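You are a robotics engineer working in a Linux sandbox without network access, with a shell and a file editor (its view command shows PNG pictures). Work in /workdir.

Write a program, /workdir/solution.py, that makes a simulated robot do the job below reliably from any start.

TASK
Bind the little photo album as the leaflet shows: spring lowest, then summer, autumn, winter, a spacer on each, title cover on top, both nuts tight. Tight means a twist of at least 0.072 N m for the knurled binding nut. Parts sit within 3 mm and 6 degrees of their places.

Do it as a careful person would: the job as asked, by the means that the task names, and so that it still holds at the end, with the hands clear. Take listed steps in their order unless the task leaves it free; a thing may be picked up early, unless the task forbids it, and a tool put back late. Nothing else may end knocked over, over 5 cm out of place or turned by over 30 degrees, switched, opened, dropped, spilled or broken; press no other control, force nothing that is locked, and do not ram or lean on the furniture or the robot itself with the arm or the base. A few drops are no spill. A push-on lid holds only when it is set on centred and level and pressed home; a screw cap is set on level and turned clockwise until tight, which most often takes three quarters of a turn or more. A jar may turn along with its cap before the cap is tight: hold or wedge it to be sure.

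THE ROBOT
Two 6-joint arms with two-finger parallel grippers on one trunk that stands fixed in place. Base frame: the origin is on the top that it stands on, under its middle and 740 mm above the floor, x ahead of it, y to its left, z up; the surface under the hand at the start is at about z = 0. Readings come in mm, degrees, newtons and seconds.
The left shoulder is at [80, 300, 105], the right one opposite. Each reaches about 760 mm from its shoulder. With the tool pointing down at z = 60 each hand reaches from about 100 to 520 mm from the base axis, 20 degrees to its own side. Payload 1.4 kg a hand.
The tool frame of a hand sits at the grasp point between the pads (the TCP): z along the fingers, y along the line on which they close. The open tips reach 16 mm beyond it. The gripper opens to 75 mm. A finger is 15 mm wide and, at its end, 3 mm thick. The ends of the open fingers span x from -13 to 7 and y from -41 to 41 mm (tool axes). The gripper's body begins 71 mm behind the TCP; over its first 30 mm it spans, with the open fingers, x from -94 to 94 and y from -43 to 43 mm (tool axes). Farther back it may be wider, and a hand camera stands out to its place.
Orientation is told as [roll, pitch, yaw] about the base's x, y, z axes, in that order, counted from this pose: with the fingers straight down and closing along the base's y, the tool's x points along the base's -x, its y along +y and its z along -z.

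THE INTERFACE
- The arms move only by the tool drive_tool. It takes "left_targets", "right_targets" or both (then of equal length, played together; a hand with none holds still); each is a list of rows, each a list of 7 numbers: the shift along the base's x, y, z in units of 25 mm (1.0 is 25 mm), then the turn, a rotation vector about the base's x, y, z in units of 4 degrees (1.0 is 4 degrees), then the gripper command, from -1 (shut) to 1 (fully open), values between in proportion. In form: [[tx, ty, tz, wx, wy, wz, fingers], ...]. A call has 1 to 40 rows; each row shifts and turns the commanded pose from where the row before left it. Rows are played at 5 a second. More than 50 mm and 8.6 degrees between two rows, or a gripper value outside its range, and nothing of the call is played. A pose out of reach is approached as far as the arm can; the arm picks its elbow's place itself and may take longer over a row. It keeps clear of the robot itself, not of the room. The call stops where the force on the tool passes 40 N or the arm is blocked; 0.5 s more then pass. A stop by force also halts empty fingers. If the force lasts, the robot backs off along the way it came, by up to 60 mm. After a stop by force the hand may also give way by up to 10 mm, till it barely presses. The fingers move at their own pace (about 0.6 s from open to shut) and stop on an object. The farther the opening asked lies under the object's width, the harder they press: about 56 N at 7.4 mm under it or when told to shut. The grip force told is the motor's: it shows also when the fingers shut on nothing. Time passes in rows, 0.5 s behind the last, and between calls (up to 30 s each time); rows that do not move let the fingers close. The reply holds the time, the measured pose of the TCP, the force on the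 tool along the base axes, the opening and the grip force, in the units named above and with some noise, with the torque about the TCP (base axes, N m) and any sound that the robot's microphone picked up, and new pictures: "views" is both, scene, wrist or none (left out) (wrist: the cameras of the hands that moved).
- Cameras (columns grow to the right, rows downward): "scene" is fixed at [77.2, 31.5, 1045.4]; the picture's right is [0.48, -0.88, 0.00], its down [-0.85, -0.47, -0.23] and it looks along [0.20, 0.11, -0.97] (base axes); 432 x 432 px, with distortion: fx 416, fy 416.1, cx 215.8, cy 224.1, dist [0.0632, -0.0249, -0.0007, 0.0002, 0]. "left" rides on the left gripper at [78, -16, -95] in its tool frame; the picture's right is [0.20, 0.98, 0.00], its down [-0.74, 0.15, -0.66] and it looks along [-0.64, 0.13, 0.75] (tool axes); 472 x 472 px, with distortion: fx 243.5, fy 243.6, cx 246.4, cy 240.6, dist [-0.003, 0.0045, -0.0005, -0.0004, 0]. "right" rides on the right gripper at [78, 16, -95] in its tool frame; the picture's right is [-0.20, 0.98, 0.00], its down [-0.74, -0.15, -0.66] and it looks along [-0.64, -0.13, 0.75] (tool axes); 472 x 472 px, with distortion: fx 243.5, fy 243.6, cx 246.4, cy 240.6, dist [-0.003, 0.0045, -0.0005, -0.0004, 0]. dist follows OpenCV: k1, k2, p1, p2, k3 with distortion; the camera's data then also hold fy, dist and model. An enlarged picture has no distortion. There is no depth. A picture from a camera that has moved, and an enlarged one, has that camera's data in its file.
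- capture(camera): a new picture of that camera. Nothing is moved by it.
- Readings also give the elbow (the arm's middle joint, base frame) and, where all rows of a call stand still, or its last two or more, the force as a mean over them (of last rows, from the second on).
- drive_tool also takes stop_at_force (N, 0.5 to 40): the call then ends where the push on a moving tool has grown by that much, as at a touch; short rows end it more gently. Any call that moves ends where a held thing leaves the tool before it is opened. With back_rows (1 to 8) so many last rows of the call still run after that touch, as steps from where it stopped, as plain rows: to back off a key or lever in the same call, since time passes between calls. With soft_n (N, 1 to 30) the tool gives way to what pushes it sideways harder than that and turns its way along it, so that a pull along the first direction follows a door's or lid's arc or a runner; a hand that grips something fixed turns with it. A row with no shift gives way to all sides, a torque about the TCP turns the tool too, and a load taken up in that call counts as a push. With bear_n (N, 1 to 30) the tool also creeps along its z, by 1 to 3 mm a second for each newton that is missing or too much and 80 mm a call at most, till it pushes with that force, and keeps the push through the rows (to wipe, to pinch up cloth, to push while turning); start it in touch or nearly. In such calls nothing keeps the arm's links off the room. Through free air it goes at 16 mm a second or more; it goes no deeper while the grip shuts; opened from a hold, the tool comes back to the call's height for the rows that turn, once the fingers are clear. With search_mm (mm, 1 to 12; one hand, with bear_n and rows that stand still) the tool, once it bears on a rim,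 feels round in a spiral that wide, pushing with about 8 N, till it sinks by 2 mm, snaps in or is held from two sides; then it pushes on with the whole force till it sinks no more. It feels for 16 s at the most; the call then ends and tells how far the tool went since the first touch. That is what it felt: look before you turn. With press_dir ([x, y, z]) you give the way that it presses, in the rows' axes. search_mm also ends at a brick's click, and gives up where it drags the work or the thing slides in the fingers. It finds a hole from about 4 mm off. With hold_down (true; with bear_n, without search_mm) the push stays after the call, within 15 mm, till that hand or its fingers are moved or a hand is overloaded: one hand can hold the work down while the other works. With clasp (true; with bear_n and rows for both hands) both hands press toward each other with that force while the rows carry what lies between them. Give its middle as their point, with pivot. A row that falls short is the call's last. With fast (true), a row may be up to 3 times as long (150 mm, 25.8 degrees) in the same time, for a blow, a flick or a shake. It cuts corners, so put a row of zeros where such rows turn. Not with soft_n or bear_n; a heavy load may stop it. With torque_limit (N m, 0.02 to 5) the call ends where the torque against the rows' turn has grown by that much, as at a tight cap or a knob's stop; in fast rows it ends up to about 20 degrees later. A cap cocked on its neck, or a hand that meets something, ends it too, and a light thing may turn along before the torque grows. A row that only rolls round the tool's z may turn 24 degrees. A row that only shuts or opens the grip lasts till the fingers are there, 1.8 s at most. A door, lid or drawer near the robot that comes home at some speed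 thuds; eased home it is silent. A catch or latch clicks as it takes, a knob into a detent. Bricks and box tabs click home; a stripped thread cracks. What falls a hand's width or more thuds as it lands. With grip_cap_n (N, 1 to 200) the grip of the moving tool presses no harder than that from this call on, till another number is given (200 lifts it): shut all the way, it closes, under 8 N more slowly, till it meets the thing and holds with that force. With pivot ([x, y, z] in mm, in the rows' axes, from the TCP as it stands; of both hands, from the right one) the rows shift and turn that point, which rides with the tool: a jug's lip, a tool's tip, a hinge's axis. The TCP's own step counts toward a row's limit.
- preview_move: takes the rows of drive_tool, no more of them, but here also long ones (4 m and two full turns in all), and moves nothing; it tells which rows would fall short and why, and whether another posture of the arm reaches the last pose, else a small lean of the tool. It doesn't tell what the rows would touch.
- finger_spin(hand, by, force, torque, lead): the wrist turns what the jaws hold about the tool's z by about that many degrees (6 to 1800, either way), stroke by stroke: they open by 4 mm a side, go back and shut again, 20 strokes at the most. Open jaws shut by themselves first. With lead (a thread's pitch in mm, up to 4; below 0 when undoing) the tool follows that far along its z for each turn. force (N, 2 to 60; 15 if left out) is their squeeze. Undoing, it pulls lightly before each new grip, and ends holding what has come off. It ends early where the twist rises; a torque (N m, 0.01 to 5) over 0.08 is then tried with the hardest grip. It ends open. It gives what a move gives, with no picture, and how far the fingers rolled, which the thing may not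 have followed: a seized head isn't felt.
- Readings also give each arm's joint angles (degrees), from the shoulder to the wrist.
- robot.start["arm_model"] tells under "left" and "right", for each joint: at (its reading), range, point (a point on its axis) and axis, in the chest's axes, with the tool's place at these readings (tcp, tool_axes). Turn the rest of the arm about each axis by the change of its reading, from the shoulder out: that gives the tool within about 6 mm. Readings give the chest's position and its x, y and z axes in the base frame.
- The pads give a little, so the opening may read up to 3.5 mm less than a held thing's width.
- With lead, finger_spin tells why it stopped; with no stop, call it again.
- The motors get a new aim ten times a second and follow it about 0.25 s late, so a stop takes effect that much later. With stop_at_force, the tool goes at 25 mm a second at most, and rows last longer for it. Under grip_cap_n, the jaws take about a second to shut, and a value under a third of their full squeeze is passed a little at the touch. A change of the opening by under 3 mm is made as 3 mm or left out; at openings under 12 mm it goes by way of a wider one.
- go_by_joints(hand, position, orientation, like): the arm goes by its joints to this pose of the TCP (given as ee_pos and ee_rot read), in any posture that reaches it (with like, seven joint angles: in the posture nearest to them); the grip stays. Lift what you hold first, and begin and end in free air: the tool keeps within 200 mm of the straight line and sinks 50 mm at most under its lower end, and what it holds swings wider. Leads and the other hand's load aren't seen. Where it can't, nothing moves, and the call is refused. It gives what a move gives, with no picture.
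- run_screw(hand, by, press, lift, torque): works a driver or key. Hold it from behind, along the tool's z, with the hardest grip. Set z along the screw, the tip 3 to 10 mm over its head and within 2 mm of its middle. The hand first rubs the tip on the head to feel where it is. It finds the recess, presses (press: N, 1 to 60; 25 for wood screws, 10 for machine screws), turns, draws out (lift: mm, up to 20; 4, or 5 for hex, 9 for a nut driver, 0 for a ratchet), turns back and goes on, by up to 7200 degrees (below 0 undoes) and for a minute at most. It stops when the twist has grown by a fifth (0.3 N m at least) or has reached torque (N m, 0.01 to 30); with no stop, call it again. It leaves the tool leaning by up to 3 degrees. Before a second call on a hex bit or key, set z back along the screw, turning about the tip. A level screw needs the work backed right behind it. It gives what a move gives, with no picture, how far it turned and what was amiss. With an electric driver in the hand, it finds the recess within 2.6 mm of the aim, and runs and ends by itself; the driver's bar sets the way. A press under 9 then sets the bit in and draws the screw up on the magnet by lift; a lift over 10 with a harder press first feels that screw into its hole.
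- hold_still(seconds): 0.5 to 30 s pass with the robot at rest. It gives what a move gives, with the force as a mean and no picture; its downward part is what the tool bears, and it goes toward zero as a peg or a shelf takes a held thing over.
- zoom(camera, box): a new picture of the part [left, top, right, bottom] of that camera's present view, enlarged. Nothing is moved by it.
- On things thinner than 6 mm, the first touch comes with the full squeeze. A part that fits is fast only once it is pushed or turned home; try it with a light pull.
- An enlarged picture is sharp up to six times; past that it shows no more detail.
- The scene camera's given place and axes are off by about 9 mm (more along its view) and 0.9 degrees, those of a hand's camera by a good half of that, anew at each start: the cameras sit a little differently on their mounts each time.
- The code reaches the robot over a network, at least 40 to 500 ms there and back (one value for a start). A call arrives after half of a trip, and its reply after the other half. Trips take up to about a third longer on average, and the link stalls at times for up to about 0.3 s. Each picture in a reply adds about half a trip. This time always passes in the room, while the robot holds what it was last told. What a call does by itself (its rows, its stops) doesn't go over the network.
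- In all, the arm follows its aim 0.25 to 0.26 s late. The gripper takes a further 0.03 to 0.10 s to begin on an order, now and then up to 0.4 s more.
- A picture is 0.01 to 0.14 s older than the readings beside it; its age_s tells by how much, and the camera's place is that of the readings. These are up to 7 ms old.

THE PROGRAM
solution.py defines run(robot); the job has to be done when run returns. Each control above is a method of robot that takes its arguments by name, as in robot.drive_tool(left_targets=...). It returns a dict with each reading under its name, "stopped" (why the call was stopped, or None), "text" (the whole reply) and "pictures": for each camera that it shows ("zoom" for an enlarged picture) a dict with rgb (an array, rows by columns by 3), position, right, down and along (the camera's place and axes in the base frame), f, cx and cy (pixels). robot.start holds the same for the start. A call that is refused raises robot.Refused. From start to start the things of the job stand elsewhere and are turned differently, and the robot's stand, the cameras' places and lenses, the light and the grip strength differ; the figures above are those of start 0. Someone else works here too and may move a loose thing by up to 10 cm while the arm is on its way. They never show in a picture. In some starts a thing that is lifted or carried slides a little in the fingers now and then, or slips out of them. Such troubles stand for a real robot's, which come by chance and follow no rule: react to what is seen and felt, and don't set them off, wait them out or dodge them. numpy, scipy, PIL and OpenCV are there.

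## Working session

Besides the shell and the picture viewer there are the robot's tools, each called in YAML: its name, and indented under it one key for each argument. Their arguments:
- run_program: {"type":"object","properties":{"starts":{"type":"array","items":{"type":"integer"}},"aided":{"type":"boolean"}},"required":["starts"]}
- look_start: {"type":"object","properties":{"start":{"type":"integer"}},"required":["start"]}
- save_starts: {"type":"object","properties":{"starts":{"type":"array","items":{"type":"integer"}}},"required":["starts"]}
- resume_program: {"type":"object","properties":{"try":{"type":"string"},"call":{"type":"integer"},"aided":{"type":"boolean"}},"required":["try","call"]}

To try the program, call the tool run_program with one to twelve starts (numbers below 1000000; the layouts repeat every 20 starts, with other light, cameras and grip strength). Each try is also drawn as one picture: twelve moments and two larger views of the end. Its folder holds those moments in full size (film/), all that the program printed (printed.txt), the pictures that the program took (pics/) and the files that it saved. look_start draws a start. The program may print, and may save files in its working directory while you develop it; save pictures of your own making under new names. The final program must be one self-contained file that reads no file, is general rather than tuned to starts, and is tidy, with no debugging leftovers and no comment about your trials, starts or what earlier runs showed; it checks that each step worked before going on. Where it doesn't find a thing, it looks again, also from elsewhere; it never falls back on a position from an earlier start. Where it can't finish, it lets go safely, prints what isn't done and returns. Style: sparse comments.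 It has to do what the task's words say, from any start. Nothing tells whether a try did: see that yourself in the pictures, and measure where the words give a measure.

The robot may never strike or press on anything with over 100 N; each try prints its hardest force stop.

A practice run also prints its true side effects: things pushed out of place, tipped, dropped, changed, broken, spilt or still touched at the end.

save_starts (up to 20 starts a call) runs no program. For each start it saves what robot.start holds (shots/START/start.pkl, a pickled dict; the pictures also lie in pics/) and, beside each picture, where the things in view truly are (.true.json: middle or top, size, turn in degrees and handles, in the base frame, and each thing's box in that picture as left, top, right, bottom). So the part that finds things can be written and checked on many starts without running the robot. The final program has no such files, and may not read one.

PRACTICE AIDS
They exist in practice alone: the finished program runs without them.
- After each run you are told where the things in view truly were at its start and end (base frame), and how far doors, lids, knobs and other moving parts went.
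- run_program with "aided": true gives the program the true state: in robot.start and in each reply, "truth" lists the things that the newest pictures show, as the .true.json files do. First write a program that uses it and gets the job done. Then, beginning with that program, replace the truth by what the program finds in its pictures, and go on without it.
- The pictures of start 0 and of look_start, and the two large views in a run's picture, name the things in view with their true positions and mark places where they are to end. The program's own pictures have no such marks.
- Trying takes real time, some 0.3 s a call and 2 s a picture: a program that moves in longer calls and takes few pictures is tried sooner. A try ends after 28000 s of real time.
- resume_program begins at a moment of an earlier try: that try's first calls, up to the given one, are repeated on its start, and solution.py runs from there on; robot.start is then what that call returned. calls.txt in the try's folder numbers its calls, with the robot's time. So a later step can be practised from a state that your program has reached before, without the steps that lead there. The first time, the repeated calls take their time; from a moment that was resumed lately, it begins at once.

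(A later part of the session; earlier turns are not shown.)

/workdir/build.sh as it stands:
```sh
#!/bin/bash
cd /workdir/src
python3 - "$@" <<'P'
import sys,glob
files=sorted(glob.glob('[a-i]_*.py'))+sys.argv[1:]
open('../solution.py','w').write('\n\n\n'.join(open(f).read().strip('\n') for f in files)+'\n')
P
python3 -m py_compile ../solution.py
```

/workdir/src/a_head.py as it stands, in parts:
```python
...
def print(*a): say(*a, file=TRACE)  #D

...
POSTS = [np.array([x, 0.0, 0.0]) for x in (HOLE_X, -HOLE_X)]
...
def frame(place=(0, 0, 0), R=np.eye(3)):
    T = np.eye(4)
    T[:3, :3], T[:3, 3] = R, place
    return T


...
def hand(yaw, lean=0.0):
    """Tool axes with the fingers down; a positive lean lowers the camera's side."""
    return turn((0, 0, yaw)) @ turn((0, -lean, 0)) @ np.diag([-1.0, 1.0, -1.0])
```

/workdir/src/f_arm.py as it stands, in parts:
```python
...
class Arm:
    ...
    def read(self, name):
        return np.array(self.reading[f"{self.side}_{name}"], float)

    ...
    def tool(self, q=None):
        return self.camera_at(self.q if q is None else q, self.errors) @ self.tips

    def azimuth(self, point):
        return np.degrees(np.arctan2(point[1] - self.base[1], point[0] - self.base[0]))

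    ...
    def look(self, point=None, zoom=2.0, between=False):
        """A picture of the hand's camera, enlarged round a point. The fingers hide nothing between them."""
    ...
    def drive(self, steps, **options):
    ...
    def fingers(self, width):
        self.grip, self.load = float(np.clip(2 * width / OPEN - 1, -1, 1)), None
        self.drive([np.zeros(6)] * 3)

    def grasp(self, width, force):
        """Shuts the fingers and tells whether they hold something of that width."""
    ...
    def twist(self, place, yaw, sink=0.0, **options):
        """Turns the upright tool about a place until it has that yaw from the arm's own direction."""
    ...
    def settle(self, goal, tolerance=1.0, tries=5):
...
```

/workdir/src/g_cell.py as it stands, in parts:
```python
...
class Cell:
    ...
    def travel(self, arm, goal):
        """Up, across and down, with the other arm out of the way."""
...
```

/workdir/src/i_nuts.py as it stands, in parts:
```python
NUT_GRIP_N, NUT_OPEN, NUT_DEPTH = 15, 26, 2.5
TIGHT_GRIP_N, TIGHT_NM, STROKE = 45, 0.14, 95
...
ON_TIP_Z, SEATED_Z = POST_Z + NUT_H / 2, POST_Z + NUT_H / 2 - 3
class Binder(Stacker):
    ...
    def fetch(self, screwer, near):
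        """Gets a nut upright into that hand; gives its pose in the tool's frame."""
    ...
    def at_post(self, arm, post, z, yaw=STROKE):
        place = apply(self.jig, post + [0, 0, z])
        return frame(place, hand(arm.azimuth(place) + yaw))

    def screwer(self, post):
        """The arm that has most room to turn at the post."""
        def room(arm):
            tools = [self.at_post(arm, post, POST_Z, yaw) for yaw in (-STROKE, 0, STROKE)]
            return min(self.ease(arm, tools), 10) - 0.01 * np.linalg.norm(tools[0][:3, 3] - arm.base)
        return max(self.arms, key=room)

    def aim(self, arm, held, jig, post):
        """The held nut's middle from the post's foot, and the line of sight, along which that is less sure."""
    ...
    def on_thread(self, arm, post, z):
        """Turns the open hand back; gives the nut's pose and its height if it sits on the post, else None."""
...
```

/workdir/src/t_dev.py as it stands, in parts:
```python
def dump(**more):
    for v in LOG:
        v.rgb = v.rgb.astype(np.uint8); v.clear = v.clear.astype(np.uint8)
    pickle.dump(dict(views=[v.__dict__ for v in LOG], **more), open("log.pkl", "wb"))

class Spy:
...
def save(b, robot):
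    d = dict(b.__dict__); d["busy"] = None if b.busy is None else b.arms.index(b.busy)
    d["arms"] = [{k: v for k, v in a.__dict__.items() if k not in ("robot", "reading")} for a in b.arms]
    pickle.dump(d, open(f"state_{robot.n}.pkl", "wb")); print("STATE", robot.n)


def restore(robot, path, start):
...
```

```bash
cd /workdir; grep -v "settle" runs/027_start5/trace.txt | cut -c1-170 | sed -n '1,200p' | awk '/aim/{f=1} f||/plan|LOST|inspect/' | head -130
```

```text
LOST nut [ 189.22 -419.22   12.  ]
inspect 4 [(50, 52), (0, 0), (18, 18)] [ -58.37 -404.02    7.86] 0.97 [np.float64(0.25), (0.97, 90), (0.97, 90), (0.96, 90)]
plan nut right 44 59 -90 30 [ 0.87 -0.   -0.49  2.61  0.   -3.97] False True 26
inspect 11 [(37, 52), (20, 20), (16, 16)] [  73.53 -167.37   13.93] 0.84 [np.float64(1.0), (0.83, 'S'), (0.83, 'S'), (0.41, 97)]
plan nut right 1 1 -3 0 [ 0.  -0.  -1.   0.   0.  -2.5] True True 0
   aim [ 1.85 -0.02 60.72] [ 0.8  0.  -0.2] 0.2
   in hand 18 [(18, 18), (19, 18), (8, 8)] [-0.02  0.01 -1.   -0.82 -0.33 -2.24] 1.03
   jig 19 ([168, 162], [55, 41], 0.99, 0.06) [-0.28 -0.19  0.3   0.02 -0.02 -0.04]
   aim [ 0.72 -0.36 48.21] [ 1.2  0.6 -0.8] 0.3
   in hand 20 [(16, 18), (19, 18), (8, 8)] [-0.01  0.01 -1.   -0.86 -0.4  -2.18] 1.01
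   jig 21 ([171, 161], [53, 42], 0.99, 0.06) [-0.06 -0.13  0.02 -0.02  0.01 -0.  ]
   aim [ 0.66 -0.33 49.07] [0.7 1.7 0.7] 0.2
   in hand 22 [(15, 18), (19, 18), (8, 8)] [-0.01  0.   -1.   -0.46 -0.23 -2.72] 0.96
   jig 23 ([176, 163], [55, 42], 1.0, 0.06) [ 0.24 -0.03  0.05  0.   -0.01 -0.02]
   aim [ 1.39 -0.52 51.  ] [0.1 1.1 0.3] 0.4
   in hand 24 [(17, 18), (19, 18), (8, 8)] [-0.01  0.   -1.   -0.62 -0.27 -2.55] 1.01
   jig 25 ([176, 162], [55, 42], 0.99, 0.06) [ 0.4  -0.05 -0.21  0.02  0.   -0.04]
   aim [ 0.36 -0.64 49.42] [0.1 0.4 0.4] 0.4
   in hand 26 [(15, 18), (19, 18), (8, 8)] [-0.01  0.   -1.   -0.83 -0.41 -2.2 ] 0.98
   jig 27 ([170, 161], [53, 42], 0.99, 0.06) [ 0.84 -1.05 -0.12 -0.01  0.02 -0.22]
   aim [ 0.24  0.5  48.9 ] [-1.6 -1.7 -0.1] 0.1
      bear 2.0 [315.98 -68.01  46.83] [-0.2 -0.3 -0.1]
      bear 3.4 [316.15 -68.44  45.74] [-0.3 -0.2  2. ]
      bear 4.8 [316.05 -68.74  44.64] [-0.6  0.5  1.8]
      bear 3.5 [315.96 -68.64  40.83] [-0.4 -0.3  1. ]
      bear 3.4 [315.85 -68.49  38.23] [0.8 1.2 2.5]
      bear 5.8 [315.85 -68.49  38.13] [0.6 0.8 2.8]
      bear 8.2 [315.83 -68.4   38.02] [0.1 1.  3.6]
      bear 10.5 [315.92 -68.51  37.82] [0.6 2.1 6.2]
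   in hand 28 [(19, 17), (20, 18), (9, 8)] [-0.01 -0.   -1.   -1.01 -0.35 -2.13] 1.11
   jig 29 ([164, 155], [50, 39], 0.99, 0.06) [ 0.07  0.32 -0.3   0.03 -0.01  0.02]
   aim [ 0.02  0.81 39.5 ] [0.6 2.1 6.2] 0.1
   seat [ 2.4  -2.43 45.  ] 10.472694700754772
   in hand 30 [(19, 18), (19, 18), (9, 8)] [-0.01 -0.01 -1.   -0.8  -0.29 -2.41] 1.06
   jig 31 ([169, 161], [54, 42], 0.97, 0.06) [-0.28 -0.13  0.3  -0.05 -0.03  0.05]
   aim [ 0.6   1.15 50.66] [-2.1 -2.5 -1.5] 0.3
   in hand 32 [(18, 18), (19, 18), (8, 8)] [-0.01 -0.   -1.   -0.79 -0.3  -2.43] 1.05
   jig 33 ([161, 161], [51, 42], 0.98, 0.06) [-1.18  0.5   0.    0.01  0.14  0.13]
   aim [-0.23  0.02 42.91] [ 0.  -0.9 -0.8] 0.6
   in hand 34 [(18, 18), (20, 18), (9, 8)] [-0.01  0.   -1.   -0.79 -0.32 -2.42] 1.08
   jig 35 ([171, 159], [51, 40], 0.99, 0.06) [-0.1   0.82  0.26  0.12 -0.03  0.02]
   aim [-1.16  0.96 44.92] [ 1.1  1.5 -0.8] 0.5
   in hand 36 [(14, 18), (20, 18), (8, 8)] [-0.02  0.   -1.   -0.62 -0.27 -2.62] 0.97
   jig 37 ([171, 158], [52, 40], 0.99, 0.06) [-0.23  0.43 -0.18 -0.02 -0.03  0.1 ]
   aim [-0.51  1.71 47.22] [-0.6 -2.6  0.1] 0.4
   in hand 38 [(18, 18), (20, 18), (8, 8)] [-0.02  0.   -1.   -0.72 -0.31 -2.48] 1.06
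   jig 39 ([171, 160], [52, 40], 0.99, 0.06) [ 0.13  0.21  0.03  0.02 -0.02  0.01]
   aim [-0.9   1.17 44.27] [ 0.  -1.  -0.6] 0.4
   in hand 40 [(16, 18), (20, 18), (8, 8)] [-0.02  0.01 -1.   -0.64 -0.29 -2.59] 1.02
   jig 41 ([175, 160], [52, 40], 0.99, 0.06) [-0.12  0.29  0.04  0.08  0.1  -0.01]
   aim [-0.84  1.31 46.33] [-1.  -2.6 -0.4] 0.8
   in hand 42 [(18, 18), (20, 18), (8, 8)] [-0.02  0.01 -1.   -0.6  -0.28 -2.64] 1.05
   jig 43 ([173, 161], [52, 40], 0.99, 0.06) [-0.28  0.09 -0.15  0.06  0.02 -0.05]
   aim [-0.76  1.18 46.24] [ 0.9 -1.2  1. ] 0.6
   in hand 44 [(18, 18), (20, 18), (9, 8)] [-0.02  0.   -1.   -0.79 -0.29 -2.43] 1.08
   jig 45 ([165, 159], [51, 40], 0.98, 0.06) [ 0.01  0.57 -0.09  0.04 -0.02  0.06]
   aim [-0.91  1.22 42.12] [-0.4 -2.2 -1. ] 0.7
      bear 2.4 [313.16 -64.94  43.6 ] [ 0.  -0.3  0.2]
      bear 3.8 [313.17 -64.84  42.5 ] [ 0.5 -1.1  1.8]
      bear 3.2 [313.03 -64.71  39.39] [ 0.5 -1.   1.7]
      bear 5.5 [313.14 -64.61  39.19] [-0.4 -1.4  1. ]
      bear 6.7 [313.16 -64.8   37.89] [0.4 0.  2.4]
      bear 9.1 [313.16 -64.8   37.79] [1.8 0.4 4.1]
   in hand 46 [(17, 18), (18, 18), (9, 8)] [-0.02  0.   -1.   -0.81 -0.33 -2.41] 0.98
   jig 47 ([165, 159], [49, 39], 0.98, 0.06) [-0.2   0.29 -0.13  0.03  0.03  0.  ]
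   aim [-0.9   1.27 39.77] [1.8 0.4 4.1] 0.6
   seat [ 1.32 -1.76 45.  ] 9.085902270772266
   in hand 48 [(18, 18), (19, 18), (8, 8)] [-0.01  0.   -1.   -0.84 -0.4  -2.33] 1.03
   jig 49 ([159, 153], [50, 39], 0.98, 0.06) [ 0.54 -0.03  0.32 -0.08 -0.1  -0.01]
   aim [-0.97  7.15 48.  ] [-0.2 -0.8 -0.5] 1.1
   in hand 50 [(16, 18), (19, 18), (8, 8)] [-0.02  0.01 -1.   -0.91 -0.41 -2.2 ] 0.99
   jig 51 ([161, 1], [50, 0], 0.94, 0.06) None
   jig 51 ([158, 152], [50, 39], 0.98, 0.06) [ 1.11 -3.87  0.01 -0.52 -0.01 -0.36]
   aim [-1.57  8.14 46.47] [-1.   1.   0.7] 0.6
   in hand 52 [(18, 16), (20, 18), (8, 7)] [ 0.    0.03 -1.   -2.03 -0.45 -2.32] 1.1
   jig 53 ([159, 152], [51, 39], 0.98, 0.06) [-0.13 -1.62 -0.2  -0.25  0.1  -0.03]
   aim [-0.15  8.18 46.46] [-1.2  3.9  4. ] 1.3
   in hand 54 [(18, 17), (19, 18), (8, 7)] [ 0.01  0.02 -1.   -2.28 -0.46 -2.16] 1.07
   jig 55 ([152, 1], [49, 0], 0.93, 0.05) None
   jig 55 ([159, 153], [51, 38], 0.97, 0.05) [ 0.17 -5.48 -0.54 -0.24  0.02  0.05]
   aim [ 0.25  8.24 46.31] [-1.3  5.9  4.6] 0.8
      blocked [-0.2  9.1  5.7]
   in hand 56 [(18, 17), (20, 18), (8, 7)] [ 0.01  0.02 -1.   -2.36 -0.49 -2.04] 1.08
   jig 57 ([159, 153], [50, 38], 0.97, 0.06) [ 0.31 -0.08 -0.01  0.01 -0.02 -0.  ]
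   aim [ 0.22  8.4  46.02] [-0.2  9.1  5.7] 1.2
      blocked [-0.2  9.1  5.7]
   in hand 58 [(18, 17), (20, 18), (8, 7)] [ 0.01  0.02 -1.   -2.24 -0.47 -2.19] 1.08
   jig 59 ([159, 153], [50, 38], 0.97, 0.05) [ 0.   -0.13  0.04  0.    0.    0.  ]
   aim [ 0.28  8.32 46.12] [-0.2  9.1  5.7] 1.2
      blocked [-0.2  9.1  5.7]
   in hand 60 [(18, 16), (20, 18), (8, 7)] [ 0.01  0.02 -1.   -2.19 -0.45 -2.27] 1.09
   jig 61 ([159, 153], [50, 38], 0.97, 0.06) [ 0.01 -0.04 -0.09 -0.   -0.   -0.  ]
   aim [ 0.3   8.3  46.17] [-0.2  9.1  5.7] 1.1
      blocked [-0.2  9.1  5.7]
   in hand 62 [(18, 16), (20, 18), (8, 7)] [ 0.01  0.02 -1.   -2.29 -0.48 -2.13] 1.09
   jig 63 ([160, 153], [50, 38], 0.97, 0.06) [ 0.05 -0.08  0.03  0.02 -0.01  0.  ]
   aim [ 0.23  8.41 46.  ] [-0.2  9.1  5.7] 1.1
      blocked [-0.2  9.1  5.7]
      bear 0.9 [316.45 -77.12  42.11] [-0.1  6.8  5.8]
      bear 3.2 [316.54 -77.23  41.92] [-0.7  7.4  7.3]
      bear 5.5 [316.47 -77.24  41.72] [0.  8.9 8.5]
      bear 7.9 [316.49 -77.22  41.61] [ 0.1  9.  10.9]
   in hand 64 [(18, 16), (20, 18), (8, 7)] [ 0.01  0.01 -1.   -2.26 -0.41 -2.22] 1.1
   jig 65 ([161, 151], [46, 0], 0.96, 0.06) [-0.3   1.78 -0.18  0.07  0.07  0.11]
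   aim [ 0.02 -1.3  43.99] [ 0.1  9.  10.9] 1.1
   seat [ 0.44 -1.89 45.  ] 7.852837837007755
   in hand 66 [(18, 16), (20, 18), (8, 7)] [ 0.01  0.02 -1.   -2.21 -0.41 -2.35] 1.1
   jig 67 None None
   jig 67 ([169, 155], [46, 0], 0.98, 0.08) None
   jig 67 ([167, 157], [50, 0], 0.98, 0.06) None
LOST at post [310.37 -98.38  42.38]
   jig 68 None None
   jig 68 ([151, 1], [42, 0], 0.81, 0.08) None
   jig 68 ([149, 66], [41, 0], 0.97, 0.07) None
LOST at post [315.56 -68.43  64.59]
   jig 69 None None
   jig 69 None None
   jig 69 ([87, 17], [31, 0], 0.66, 0.29) None
LOST at post [316.68 -69.42  64.79]
   jig 70 None None
   jig 70 None None
   jig 70 ([116, 101], [35, 0], 0.96, 0.07) None
LOST at post [316.58 -68.1   65.02]
   jig 71 None None
   jig 71 ([146, 5], [31, 0], 0.97, 0.06) None
   jig 71 ([146, 4], [40, 0], 0.96, 0.06) None
LOST at post [316.23 -69.88  64.97]
```

```bash
cd /workdir; cat > src/x_nut2.py <<'E'
def tr(robot):
    t = robot.capture(camera="scene").get("truth")
    t = t["things"] if isinstance(t, dict) else t
    return [{k: v for k, v in x.items() if k not in ("name", "size", "box")} for x in t or [] if "nut" in x["name"]]

def run(robot):
    robot = Spy(robot)
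    b = restore(robot, "/workdir/runs/016_start5/state_426.pkl", 5)
    try:
        post = POSTS[0]; arm = b.screwer(post)
        held = b.fetch(arm, None)
        print("TRUE", tr(robot)); b.held = held; save(b, robot)
        arm.look((arm.tool() @ held)[:3, 3], 6, True)
        jig = b.jig
        upright = b.at_post(arm, post, ON_TIP_Z + 10)
        b.travel(arm, upright @ frame(-held[:3, 3]))
        for k in range(8):
            held, jig, middle, ray = b.aim(arm, held, jig, post)
            miss = middle - [0, 0, ON_TIP_Z + 2.5]
            if np.linalg.norm(miss[:2]) < 0.5 + 0.07 * k and abs(miss[2]) < 1.2: break
            arm.settle(frame(arm.tool()[:3, 3] - jig[:3, :3] @ miss, upright[:3, :3]), 0.45, 4)
        for k in range(14):
            arm.drive([[0, 0, -0.3, 0, 0, 0]] * 4 + [np.zeros(6)])
            print("down", arm.tool()[:3, 3], arm.read("force"))
            if k % 4 == 3: print("TRUE", tr(robot))
            if arm.read("force")[2] > 4.5: break
        b.aim(arm, held, jig, post); print("TRUE", tr(robot))
        for k in range(3):
            arm.twist(arm.tool()[:3, 3], -STROKE, 0.5, torque_limit=0.08)
            if k == 0: arm.drive([[0, 0, 5, 0, 0, 0], np.zeros(6)])
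            arm.fingers(NUT_OPEN)
            nut, z = b.on_thread(arm, post, 42)
            arm.look(nut[:3, 3], 6, True)
            print("TRUE", tr(robot))
            arm.settle(frame(nut[:3, 3] - [0, 0, 2], hand(arm.azimuth(nut[:3, 3]) + STROKE)), 1.1, 4)
            arm.grasp(13.5, 15)
    finally:
        dump(jig=b.jig)
E
./build.sh t_dev.py x_nut2.py
```

```text
(no output)
```

resume_program:
  try: "016_start5"
  call: 426
  aided: true

```text
start 5: the program crashed; ended at 900 s after 113 calls; force stops 0; side effects: none; picture: runs/028_start5/film.png
truly, at the start (base frame, mm): green album page middle [342.0, -344.0, 20.0], turned -90.0 degrees; spacer strip middle [417.0, -12.0, 19.0], turned -90.0 degrees; yellow album page middle [450.0, 185.0, 20.0], turned -93.0 degrees; spacer strip middle [417.0, -70.0, 19.0], turned -90.0 degrees; orange album page middle [429.0, -344.0, 20.0], turned -90.0 degrees; spacer strip middle [417.0, -128.0, 19.0], turned -90.0 degrees; blue album page middle [363.0, 190.0, 20.0], turned -93.0 degrees; spacer strip middle [417.0, -186.0, 19.0], turned -90.0 degrees; title cover middle [277.0, 195.0, 19.0], turned -93.0 degrees; knurled binding nut middle [209.0, -393.0, 6.0], turned 87.0 degrees; blue craft board middle [363.0, 190.0, 9.0], turned -93.0 degrees; blue craft board middle [342.0, -344.0, 9.0], turned -90.0 degrees; blue craft board middle [342.0, -99.0, 9.0], turned -90.0 degrees; back cover middle [302.0, -99.0, 26.0], turned -90.0 degrees; leaflet middle [607.0, -99.0, 133.0], turned -90.0 degrees
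truly, at the end (base frame, mm): green album page middle [303.0, -99.0, 14.0], turned -90.0 degrees; spacer strip middle [302.0, -35.0, 15.0], turned -91.0 degrees; yellow album page middle [302.0, -98.0, 19.0], turned -91.0 degrees; spacer strip middle [302.0, -36.0, 20.0], turned -91.0 degrees; orange album page middle [301.0, -98.0, 24.0], turned -92.0 degrees; spacer strip middle [303.0, -35.0, 25.0], turned -92.0 degrees; blue album page middle [301.0, -98.0, 29.0], turned -92.0 degrees; spacer strip middle [302.0, -36.0, 30.0], turned -90.0 degrees; title cover middle [302.0, -98.0, 33.0], turned -90.0 degrees; knurled binding nut middle [335.0, -4.0, 15.0], turned -180.0 degrees; back cover middle [303.0, -98.0, 26.0], turned -90.0 degrees; blue craft board middle [342.0, -99.0, 9.0], turned -90.0 degrees; blue craft board middle [363.0, 190.0, 9.0], turned -93.0 degrees; leaflet middle [607.0, -99.0, 133.0], turned -90.0 degrees; blue craft board middle [342.0, -344.0, 9.0], turned -90.0 degrees
Traceback (most recent call last):
  File "solution.py", line 1629, in run
    nut, z = b.on_thread(arm, post, 42)
    ^^^^^^
TypeError: cannot unpack non-iterable NoneType object
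```

```bash
cd /workdir && cat runs/028_start5/trace.txt | cut -c1-220 | head -120; ls runs/028_start5 runs/028_start5/pics | head -60
```

```text
   detour [109. 110. 112. 113. 114. 116. 117. 119. 120. 121. 123. 124. 126. 122. 112. 102.  93.  84.  76.  67.  60.  52.  45.  38.  31.  24.  18.  12.   7.   2.  -3.  -7. -10. -12. -12. -11.  -8.  -4.   1.
   8.  15.  24.  33.  42.]
   nuts 0 [array([ -59., -403.,   12.]), array([ -95., -359.,   12.])]
inspect 1 [(43, 52), (0, 0), (12, 18)] [ -94.89 -359.68    6.92] 0.79 [np.float64(0.0), (0.79, 175), (0.79, 175), (0.77, 175)]
plan nut right 68 68 -5 0 [ 1.    0.   -0.01 -3.   -0.   -2.48] False False 90
   nut 2 [(11, 52), (0, 20), (0, 18)] [ 2.01  3.8  -1.57] 0.12
LOST nut [ 189.12 -423.82    6.92]
   nuts 3 [array([ -61., -404.,   12.]), array([-119., -267.,   12.])]
inspect 4 [(50, 52), (0, 0), (17, 18)] [ -58.65 -404.08    8.03] 0.95 [np.float64(0.25), (0.96, 90), (0.96, 89), (0.95, 90)]
plan nut right 44 59 -90 30 [ 0.87  0.   -0.49  2.61  0.   -3.98] False True 25
   nut 5 [(30, 54), (10, 20), (16, 18)] [ 1.85 -1.66 -1.57] 0.59
      settle [-1.82 10.99 14.67] [-0.11 -0.3  -1.85]
      settle [-1.45  1.51  3.46] [-0.33  0.52 -0.05]
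      settle [-0.38 -0.7   1.76] [-0.2   0.01 -0.04]
      settle [-0.17 -0.72  0.16] [-0.2   0.01 -0.04]
   nut 6 [(28, 52), (8, 20), (12, 16)] [-0.69  1.15  1.14] 91.1 0.52
   grip error [ -0.1    1.3  -12.16] [ 0.06 -0.13  0.11]
      settle [ 1.19  6.01 10.58] [-0.13 -0.01 -0.13]
      settle [-0.67  1.41  2.72] [-0.2  -0.   -0.14]
      settle [ 0.1   0.66 -0.08] [-0.2   0.09 -0.19]
   nut 7 [(26, 52), (10, 20), (13, 16)] [ 0.07 -0.6  -0.34] 91.4 0.53
   grip error [ 2.04  0.98 -0.9 ] [ 0.14 -0.15  0.17]
      settle [ 0.94  2.24 -0.24] [-0.15  0.04 -0.21]
      settle [-1.04 -0.58  0.25] [-0.1   0.17 -0.14]
      settle [-0.83 -0.38  0.15] [-0.1   0.17 -0.14]
      settle [ 0.66 -0.31  0.04] [ 0.01 -0.17 -0.14]
   nut 8 [(25, 52), (10, 20), (14, 16)] [-0.   -0.82 -0.29] 91.7 0.53
   grip error [ 1.32  1.45 -0.57] [-0.14  0.06  0.23]
      settle [ 1.42  1.45 -0.17] [ 0.07 -0.24 -0.13]
      settle [-0.8  -0.51 -0.09] [ 0.11 -0.08 -0.19]
      settle [-0.27 -0.46 -0.07] [ 0.01 -0.17 -0.14]
   nut 9 [(25, 52), (10, 20), (13, 16)] [0.13 1.04 0.36] 91.7 0.53
   grip error [0.26 0.52 0.95] [-0.1   0.07  0.29]
   width 12.5 11.6
   in hand 10 [(17, 16), (15, 16), (8, 6)] [ 0.88  0.   -0.48  3.07 -0.28 -5.5 ] 0.98
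   in hand 11 [(18, 16), (20, 16), (8, 6)] [ 0.88  0.   -0.47  3.16 -0.28 -5.73] 1.14
      settle [ 2.18 -0.92 14.67] [-0.24 -0.46 -0.25]
      settle [ 0.52 -0.15  4.34] [ 0.14 -0.13  0.12]
      settle [ 0.63 -0.05  4.04] [ 0.16 -0.21  0.16]
      settle [ 0.94 -0.16  3.84] [ 0.18 -0.29  0.2 ]
inspect 12 [(32, 52), (20, 20), (16, 16)] [  72.73 -168.55   13.87] 0.78 [np.float64(1.0), (0.78, 'S'), (0.78, 'S'), (0.4, 83)]
plan nut right 0 2 11 0 [ 0.01 -0.01 -1.    0.    0.   -2.5 ] True True 0
   nut 13 [(42, 54), (20, 20), (18, 18)] [-0.86  0.34  0.82] 0.88
      settle [ 0.64  0.37 17.29] [-0.07 -0.59  0.42]
      settle [0.32 0.41 1.84] [-0.32 -0.14  0.07]
      settle [ 0.22 -0.37  2.15] [-0.3  -0.23 -0.03]
      settle [-0.06  0.54  1.15] [ 0.1  -0.15 -0.03]
   nut 14 [(42, 54), (20, 20), (12, 18)] [-0.01 -0.63  0.4 ] 0.1 0.83
   grip error [ -0.42   1.16 -14.75] [-0.02 -0.06  0.09]
      settle [ 0.18  1.22 14.75] [ 0.04 -0.06 -0.09]
      settle [0.21 0.41 3.44] [ 0.1  -0.15 -0.03]
      settle [ 0.52 -0.3   1.55] [ 0.12 -0.25 -0.03]
      settle [ 0.44 -0.21  0.14] [ 0.12 -0.25 -0.03]
   nut 15 [(50, 54), (20, 20), (16, 18)] [ 0.88 -0.6  -0.58] 0.6 0.94
   grip error [ 0.15  0.48 -0.65] [-0.02 -0.16  0.11]
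   width 12.5 12.2
   in hand 16 [(18, 15), (19, 16), (7, 7)] [-0.01 -0.   -1.   -0.75 -0.23 -4.9 ] 1.06
TRUE [{'centre': [374.0, -205.0, 35.0], 'yaw': -53.0, 'tilt': 179, 'foot_top_z': [29.0, 41.0]}, {'centre': [187.0, -300.0, 7.0], 'yaw': -171.0, 'tilt': 90, 'foot_top_z': [-3.0, 16.0]}]
STATE 494
   in hand 18 [(16, 15), (17, 16), (8, 7)] [-0.01  0.01 -1.   -1.07 -0.44 -4.38] 0.96
   jig 19 ([182, 163], [58, 41], 1.0, 0.05) [-0.13  0.6   0.64  0.15 -0.11  0.18]
   aim [ 1.34 -0.86 58.2 ] [3.7 4.1 1.3] 0.1
      settle [ 1.3  -0.92  7.7 ] [ 0.03 -0.12 -0.09]
      settle [0.14 0.53 2.33] [ 0.25 -0.21  0.1 ]
      settle [-0.16  0.43  1.42] [ 0.25 -0.21  0.1 ]
      settle [0.17 0.64 0.32] [ 0.32 -0.28  0.1 ]
   in hand 20 [(17, 14), (18, 16), (8, 7)] [-0.01  0.01 -1.   -1.01 -0.32 -4.48] 1.02
   jig 21 ([169, 162], [52, 41], 0.99, 0.06) [-0.01 -0.12  0.12  0.02  0.04 -0.07]
   aim [ 0.12 -0.83 47.97] [-0.9 -1.5  0.3] 0.7
      settle [ 0.09 -0.83 -2.53] [-0.45  0.27  0.04]
      settle [-0.41 -0.07 -2.47] [-0.27  0.26  0.09]
      settle [-0.72 -0.3  -2.27] [-0.42  0.25  0.09]
      settle [-0.92 -0.3  -2.17] [-0.42  0.25  0.19]
   in hand 22 [(16, 15), (17, 16), (8, 6)] [-0.01  0.01 -1.   -1.04 -0.42 -4.43] 0.98
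   jig 23 ([170, 161], [53, 42], 0.99, 0.06) [ 0.71 -0.32  0.    0.04 -0.01 -0.11]
   aim [ 0.09  0.3  51.05] [ 0.8  1.6 -0.4] 0.2
down [315.43 -68.77  47.83] [-0.2  0.6 -0.6]
down [315.36 -68.38  47.83] [ 0.5  0.5 -0.1]
down [315.88 -68.38  47.73] [0.4 1.1 0. ]
down [316.14 -67.75  47.12] [0.1 0.8 0.6]
TRUE [{'centre': [323.0, -35.0, 52.0], 'yaw': 72.0, 'tilt': 180, 'foot_top_z': [46.0, 58.0]}]
down [316.32 -68.18  45.63] [-0.4 -0.1  0.8]
down [316.66 -67.43  45.42] [-0.8  0.7  0.6]
down [316.48 -67.95  43.92] [-0.1  1.4  0.8]
down [316.29 -67.65  43.82] [0.5 0.9 1.9]
TRUE [{'centre': [323.0, -35.0, 48.0], 'yaw': 72.0, 'tilt': 179, 'foot_top_z': [42.0, 54.0]}]
down [316.31 -67.52  43.81] [0.2 0.7 1.9]
down [316.6  -67.73  43.72] [0.5 1.9 3.1]
down [316.73 -67.66  43.61] [2.3 1.7 4.4]
down [316.85 -67.64  43.61] [0.6 2.  3.6]
TRUE [{'centre': [323.0, -35.0, 48.0], 'yaw': 72.0, 'tilt': 179, 'foot_top_z': [42.0, 54.0]}]
down [317.17 -67.77  43.51] [2.6 2.6 6. ]
   in hand 24 [(15, 14), (16, 16), (7, 7)] [-0.01  0.02 -1.   -0.93 -0.36 -4.63] 0.9
   jig 25 ([161, 157], [51, 41], 0.98, 0.06) [ 0.16  0.33 -0.32  0.03 -0.   -0.03]
   aim [ 1.91  0.99 47.68] [2.6 2.6 6. ] 0.6
TRUE [{'centre': [324.0, -35.0, 48.0], 'yaw': 72.0, 'tilt': 179, 'foot_top_z': [42.0, 54.0]}]
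   jig 26 ([157, 157], [48, 40], 0.96, 0.07) [ 0.08  0.28  0.78  0.19 -0.04  0.07]
   nut 27 [(11, 54), (5, 20), (4, 18)] [-0.17 -0.32 -3.43] 0.1 0.22
   thread [-0.16 -0.33 38.57] [ 1.93 -0.29 -0.23] [ 0.08  0.28  0.78  0.19 -0.04  0.07]
   nut 28 [(8, 54), (8, 20), (1, 18)] [ 0.15  0.31 -3.88] 0.8 0.22
   thread [ 0.14  0.3  35.62] [ 1.61 -0.92  2.71] [ 0.08  0.28  0.78  0.19 -0.04  0.07]
   nut 29 [(12, 54), (2, 20), (2, 18)] [ 0.07  0.   -3.4 ] 0.2 0.18
   thread [ 0.07 -0.01 41.1 ] [ 1.69 -0.59 -2.77] [ 0.08  0.28  0.78  0.19 -0.04  0.07]
runs/028_start5:
calls.txt
film
film.png
log.pkl
pics
printed.txt
solution.py
state_494.pkl
trace.txt

runs/028_start5/pics:
472_zoom.json
472_zoom.png
479_right.json
479_right.png
482_zoom.json
482_zoom.png
485_zoom.json
485_zoom.png
491_right.json
491_right.png
494_zoom.json
494_zoom.png
497_zoom.json
497_zoom.png
501_zoom.json
501_zoom.png
504_zoom.json
504_zoom.png
508_zoom.json
508_zoom.png
511_zoom.json
511_zoom.png
514_zoom.json
514_zoom.png
519_zoom.json
519_zoom.png
529_zoom.json
529_zoom.png
531_zoom.json
531_zoom.png
535_zoom.json
535_zoom.png
539_zoom.json
539_zoom.png
543_zoom.json
543_zoom.png
544_scene.json
544_scene.png
545_zoom.json
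545_zoom.png
549_zoom.json
549_zoom.png
550_right.json
550_right.png
555_zoom.json
555_zoom.png
556_right.json
556_right.png
```

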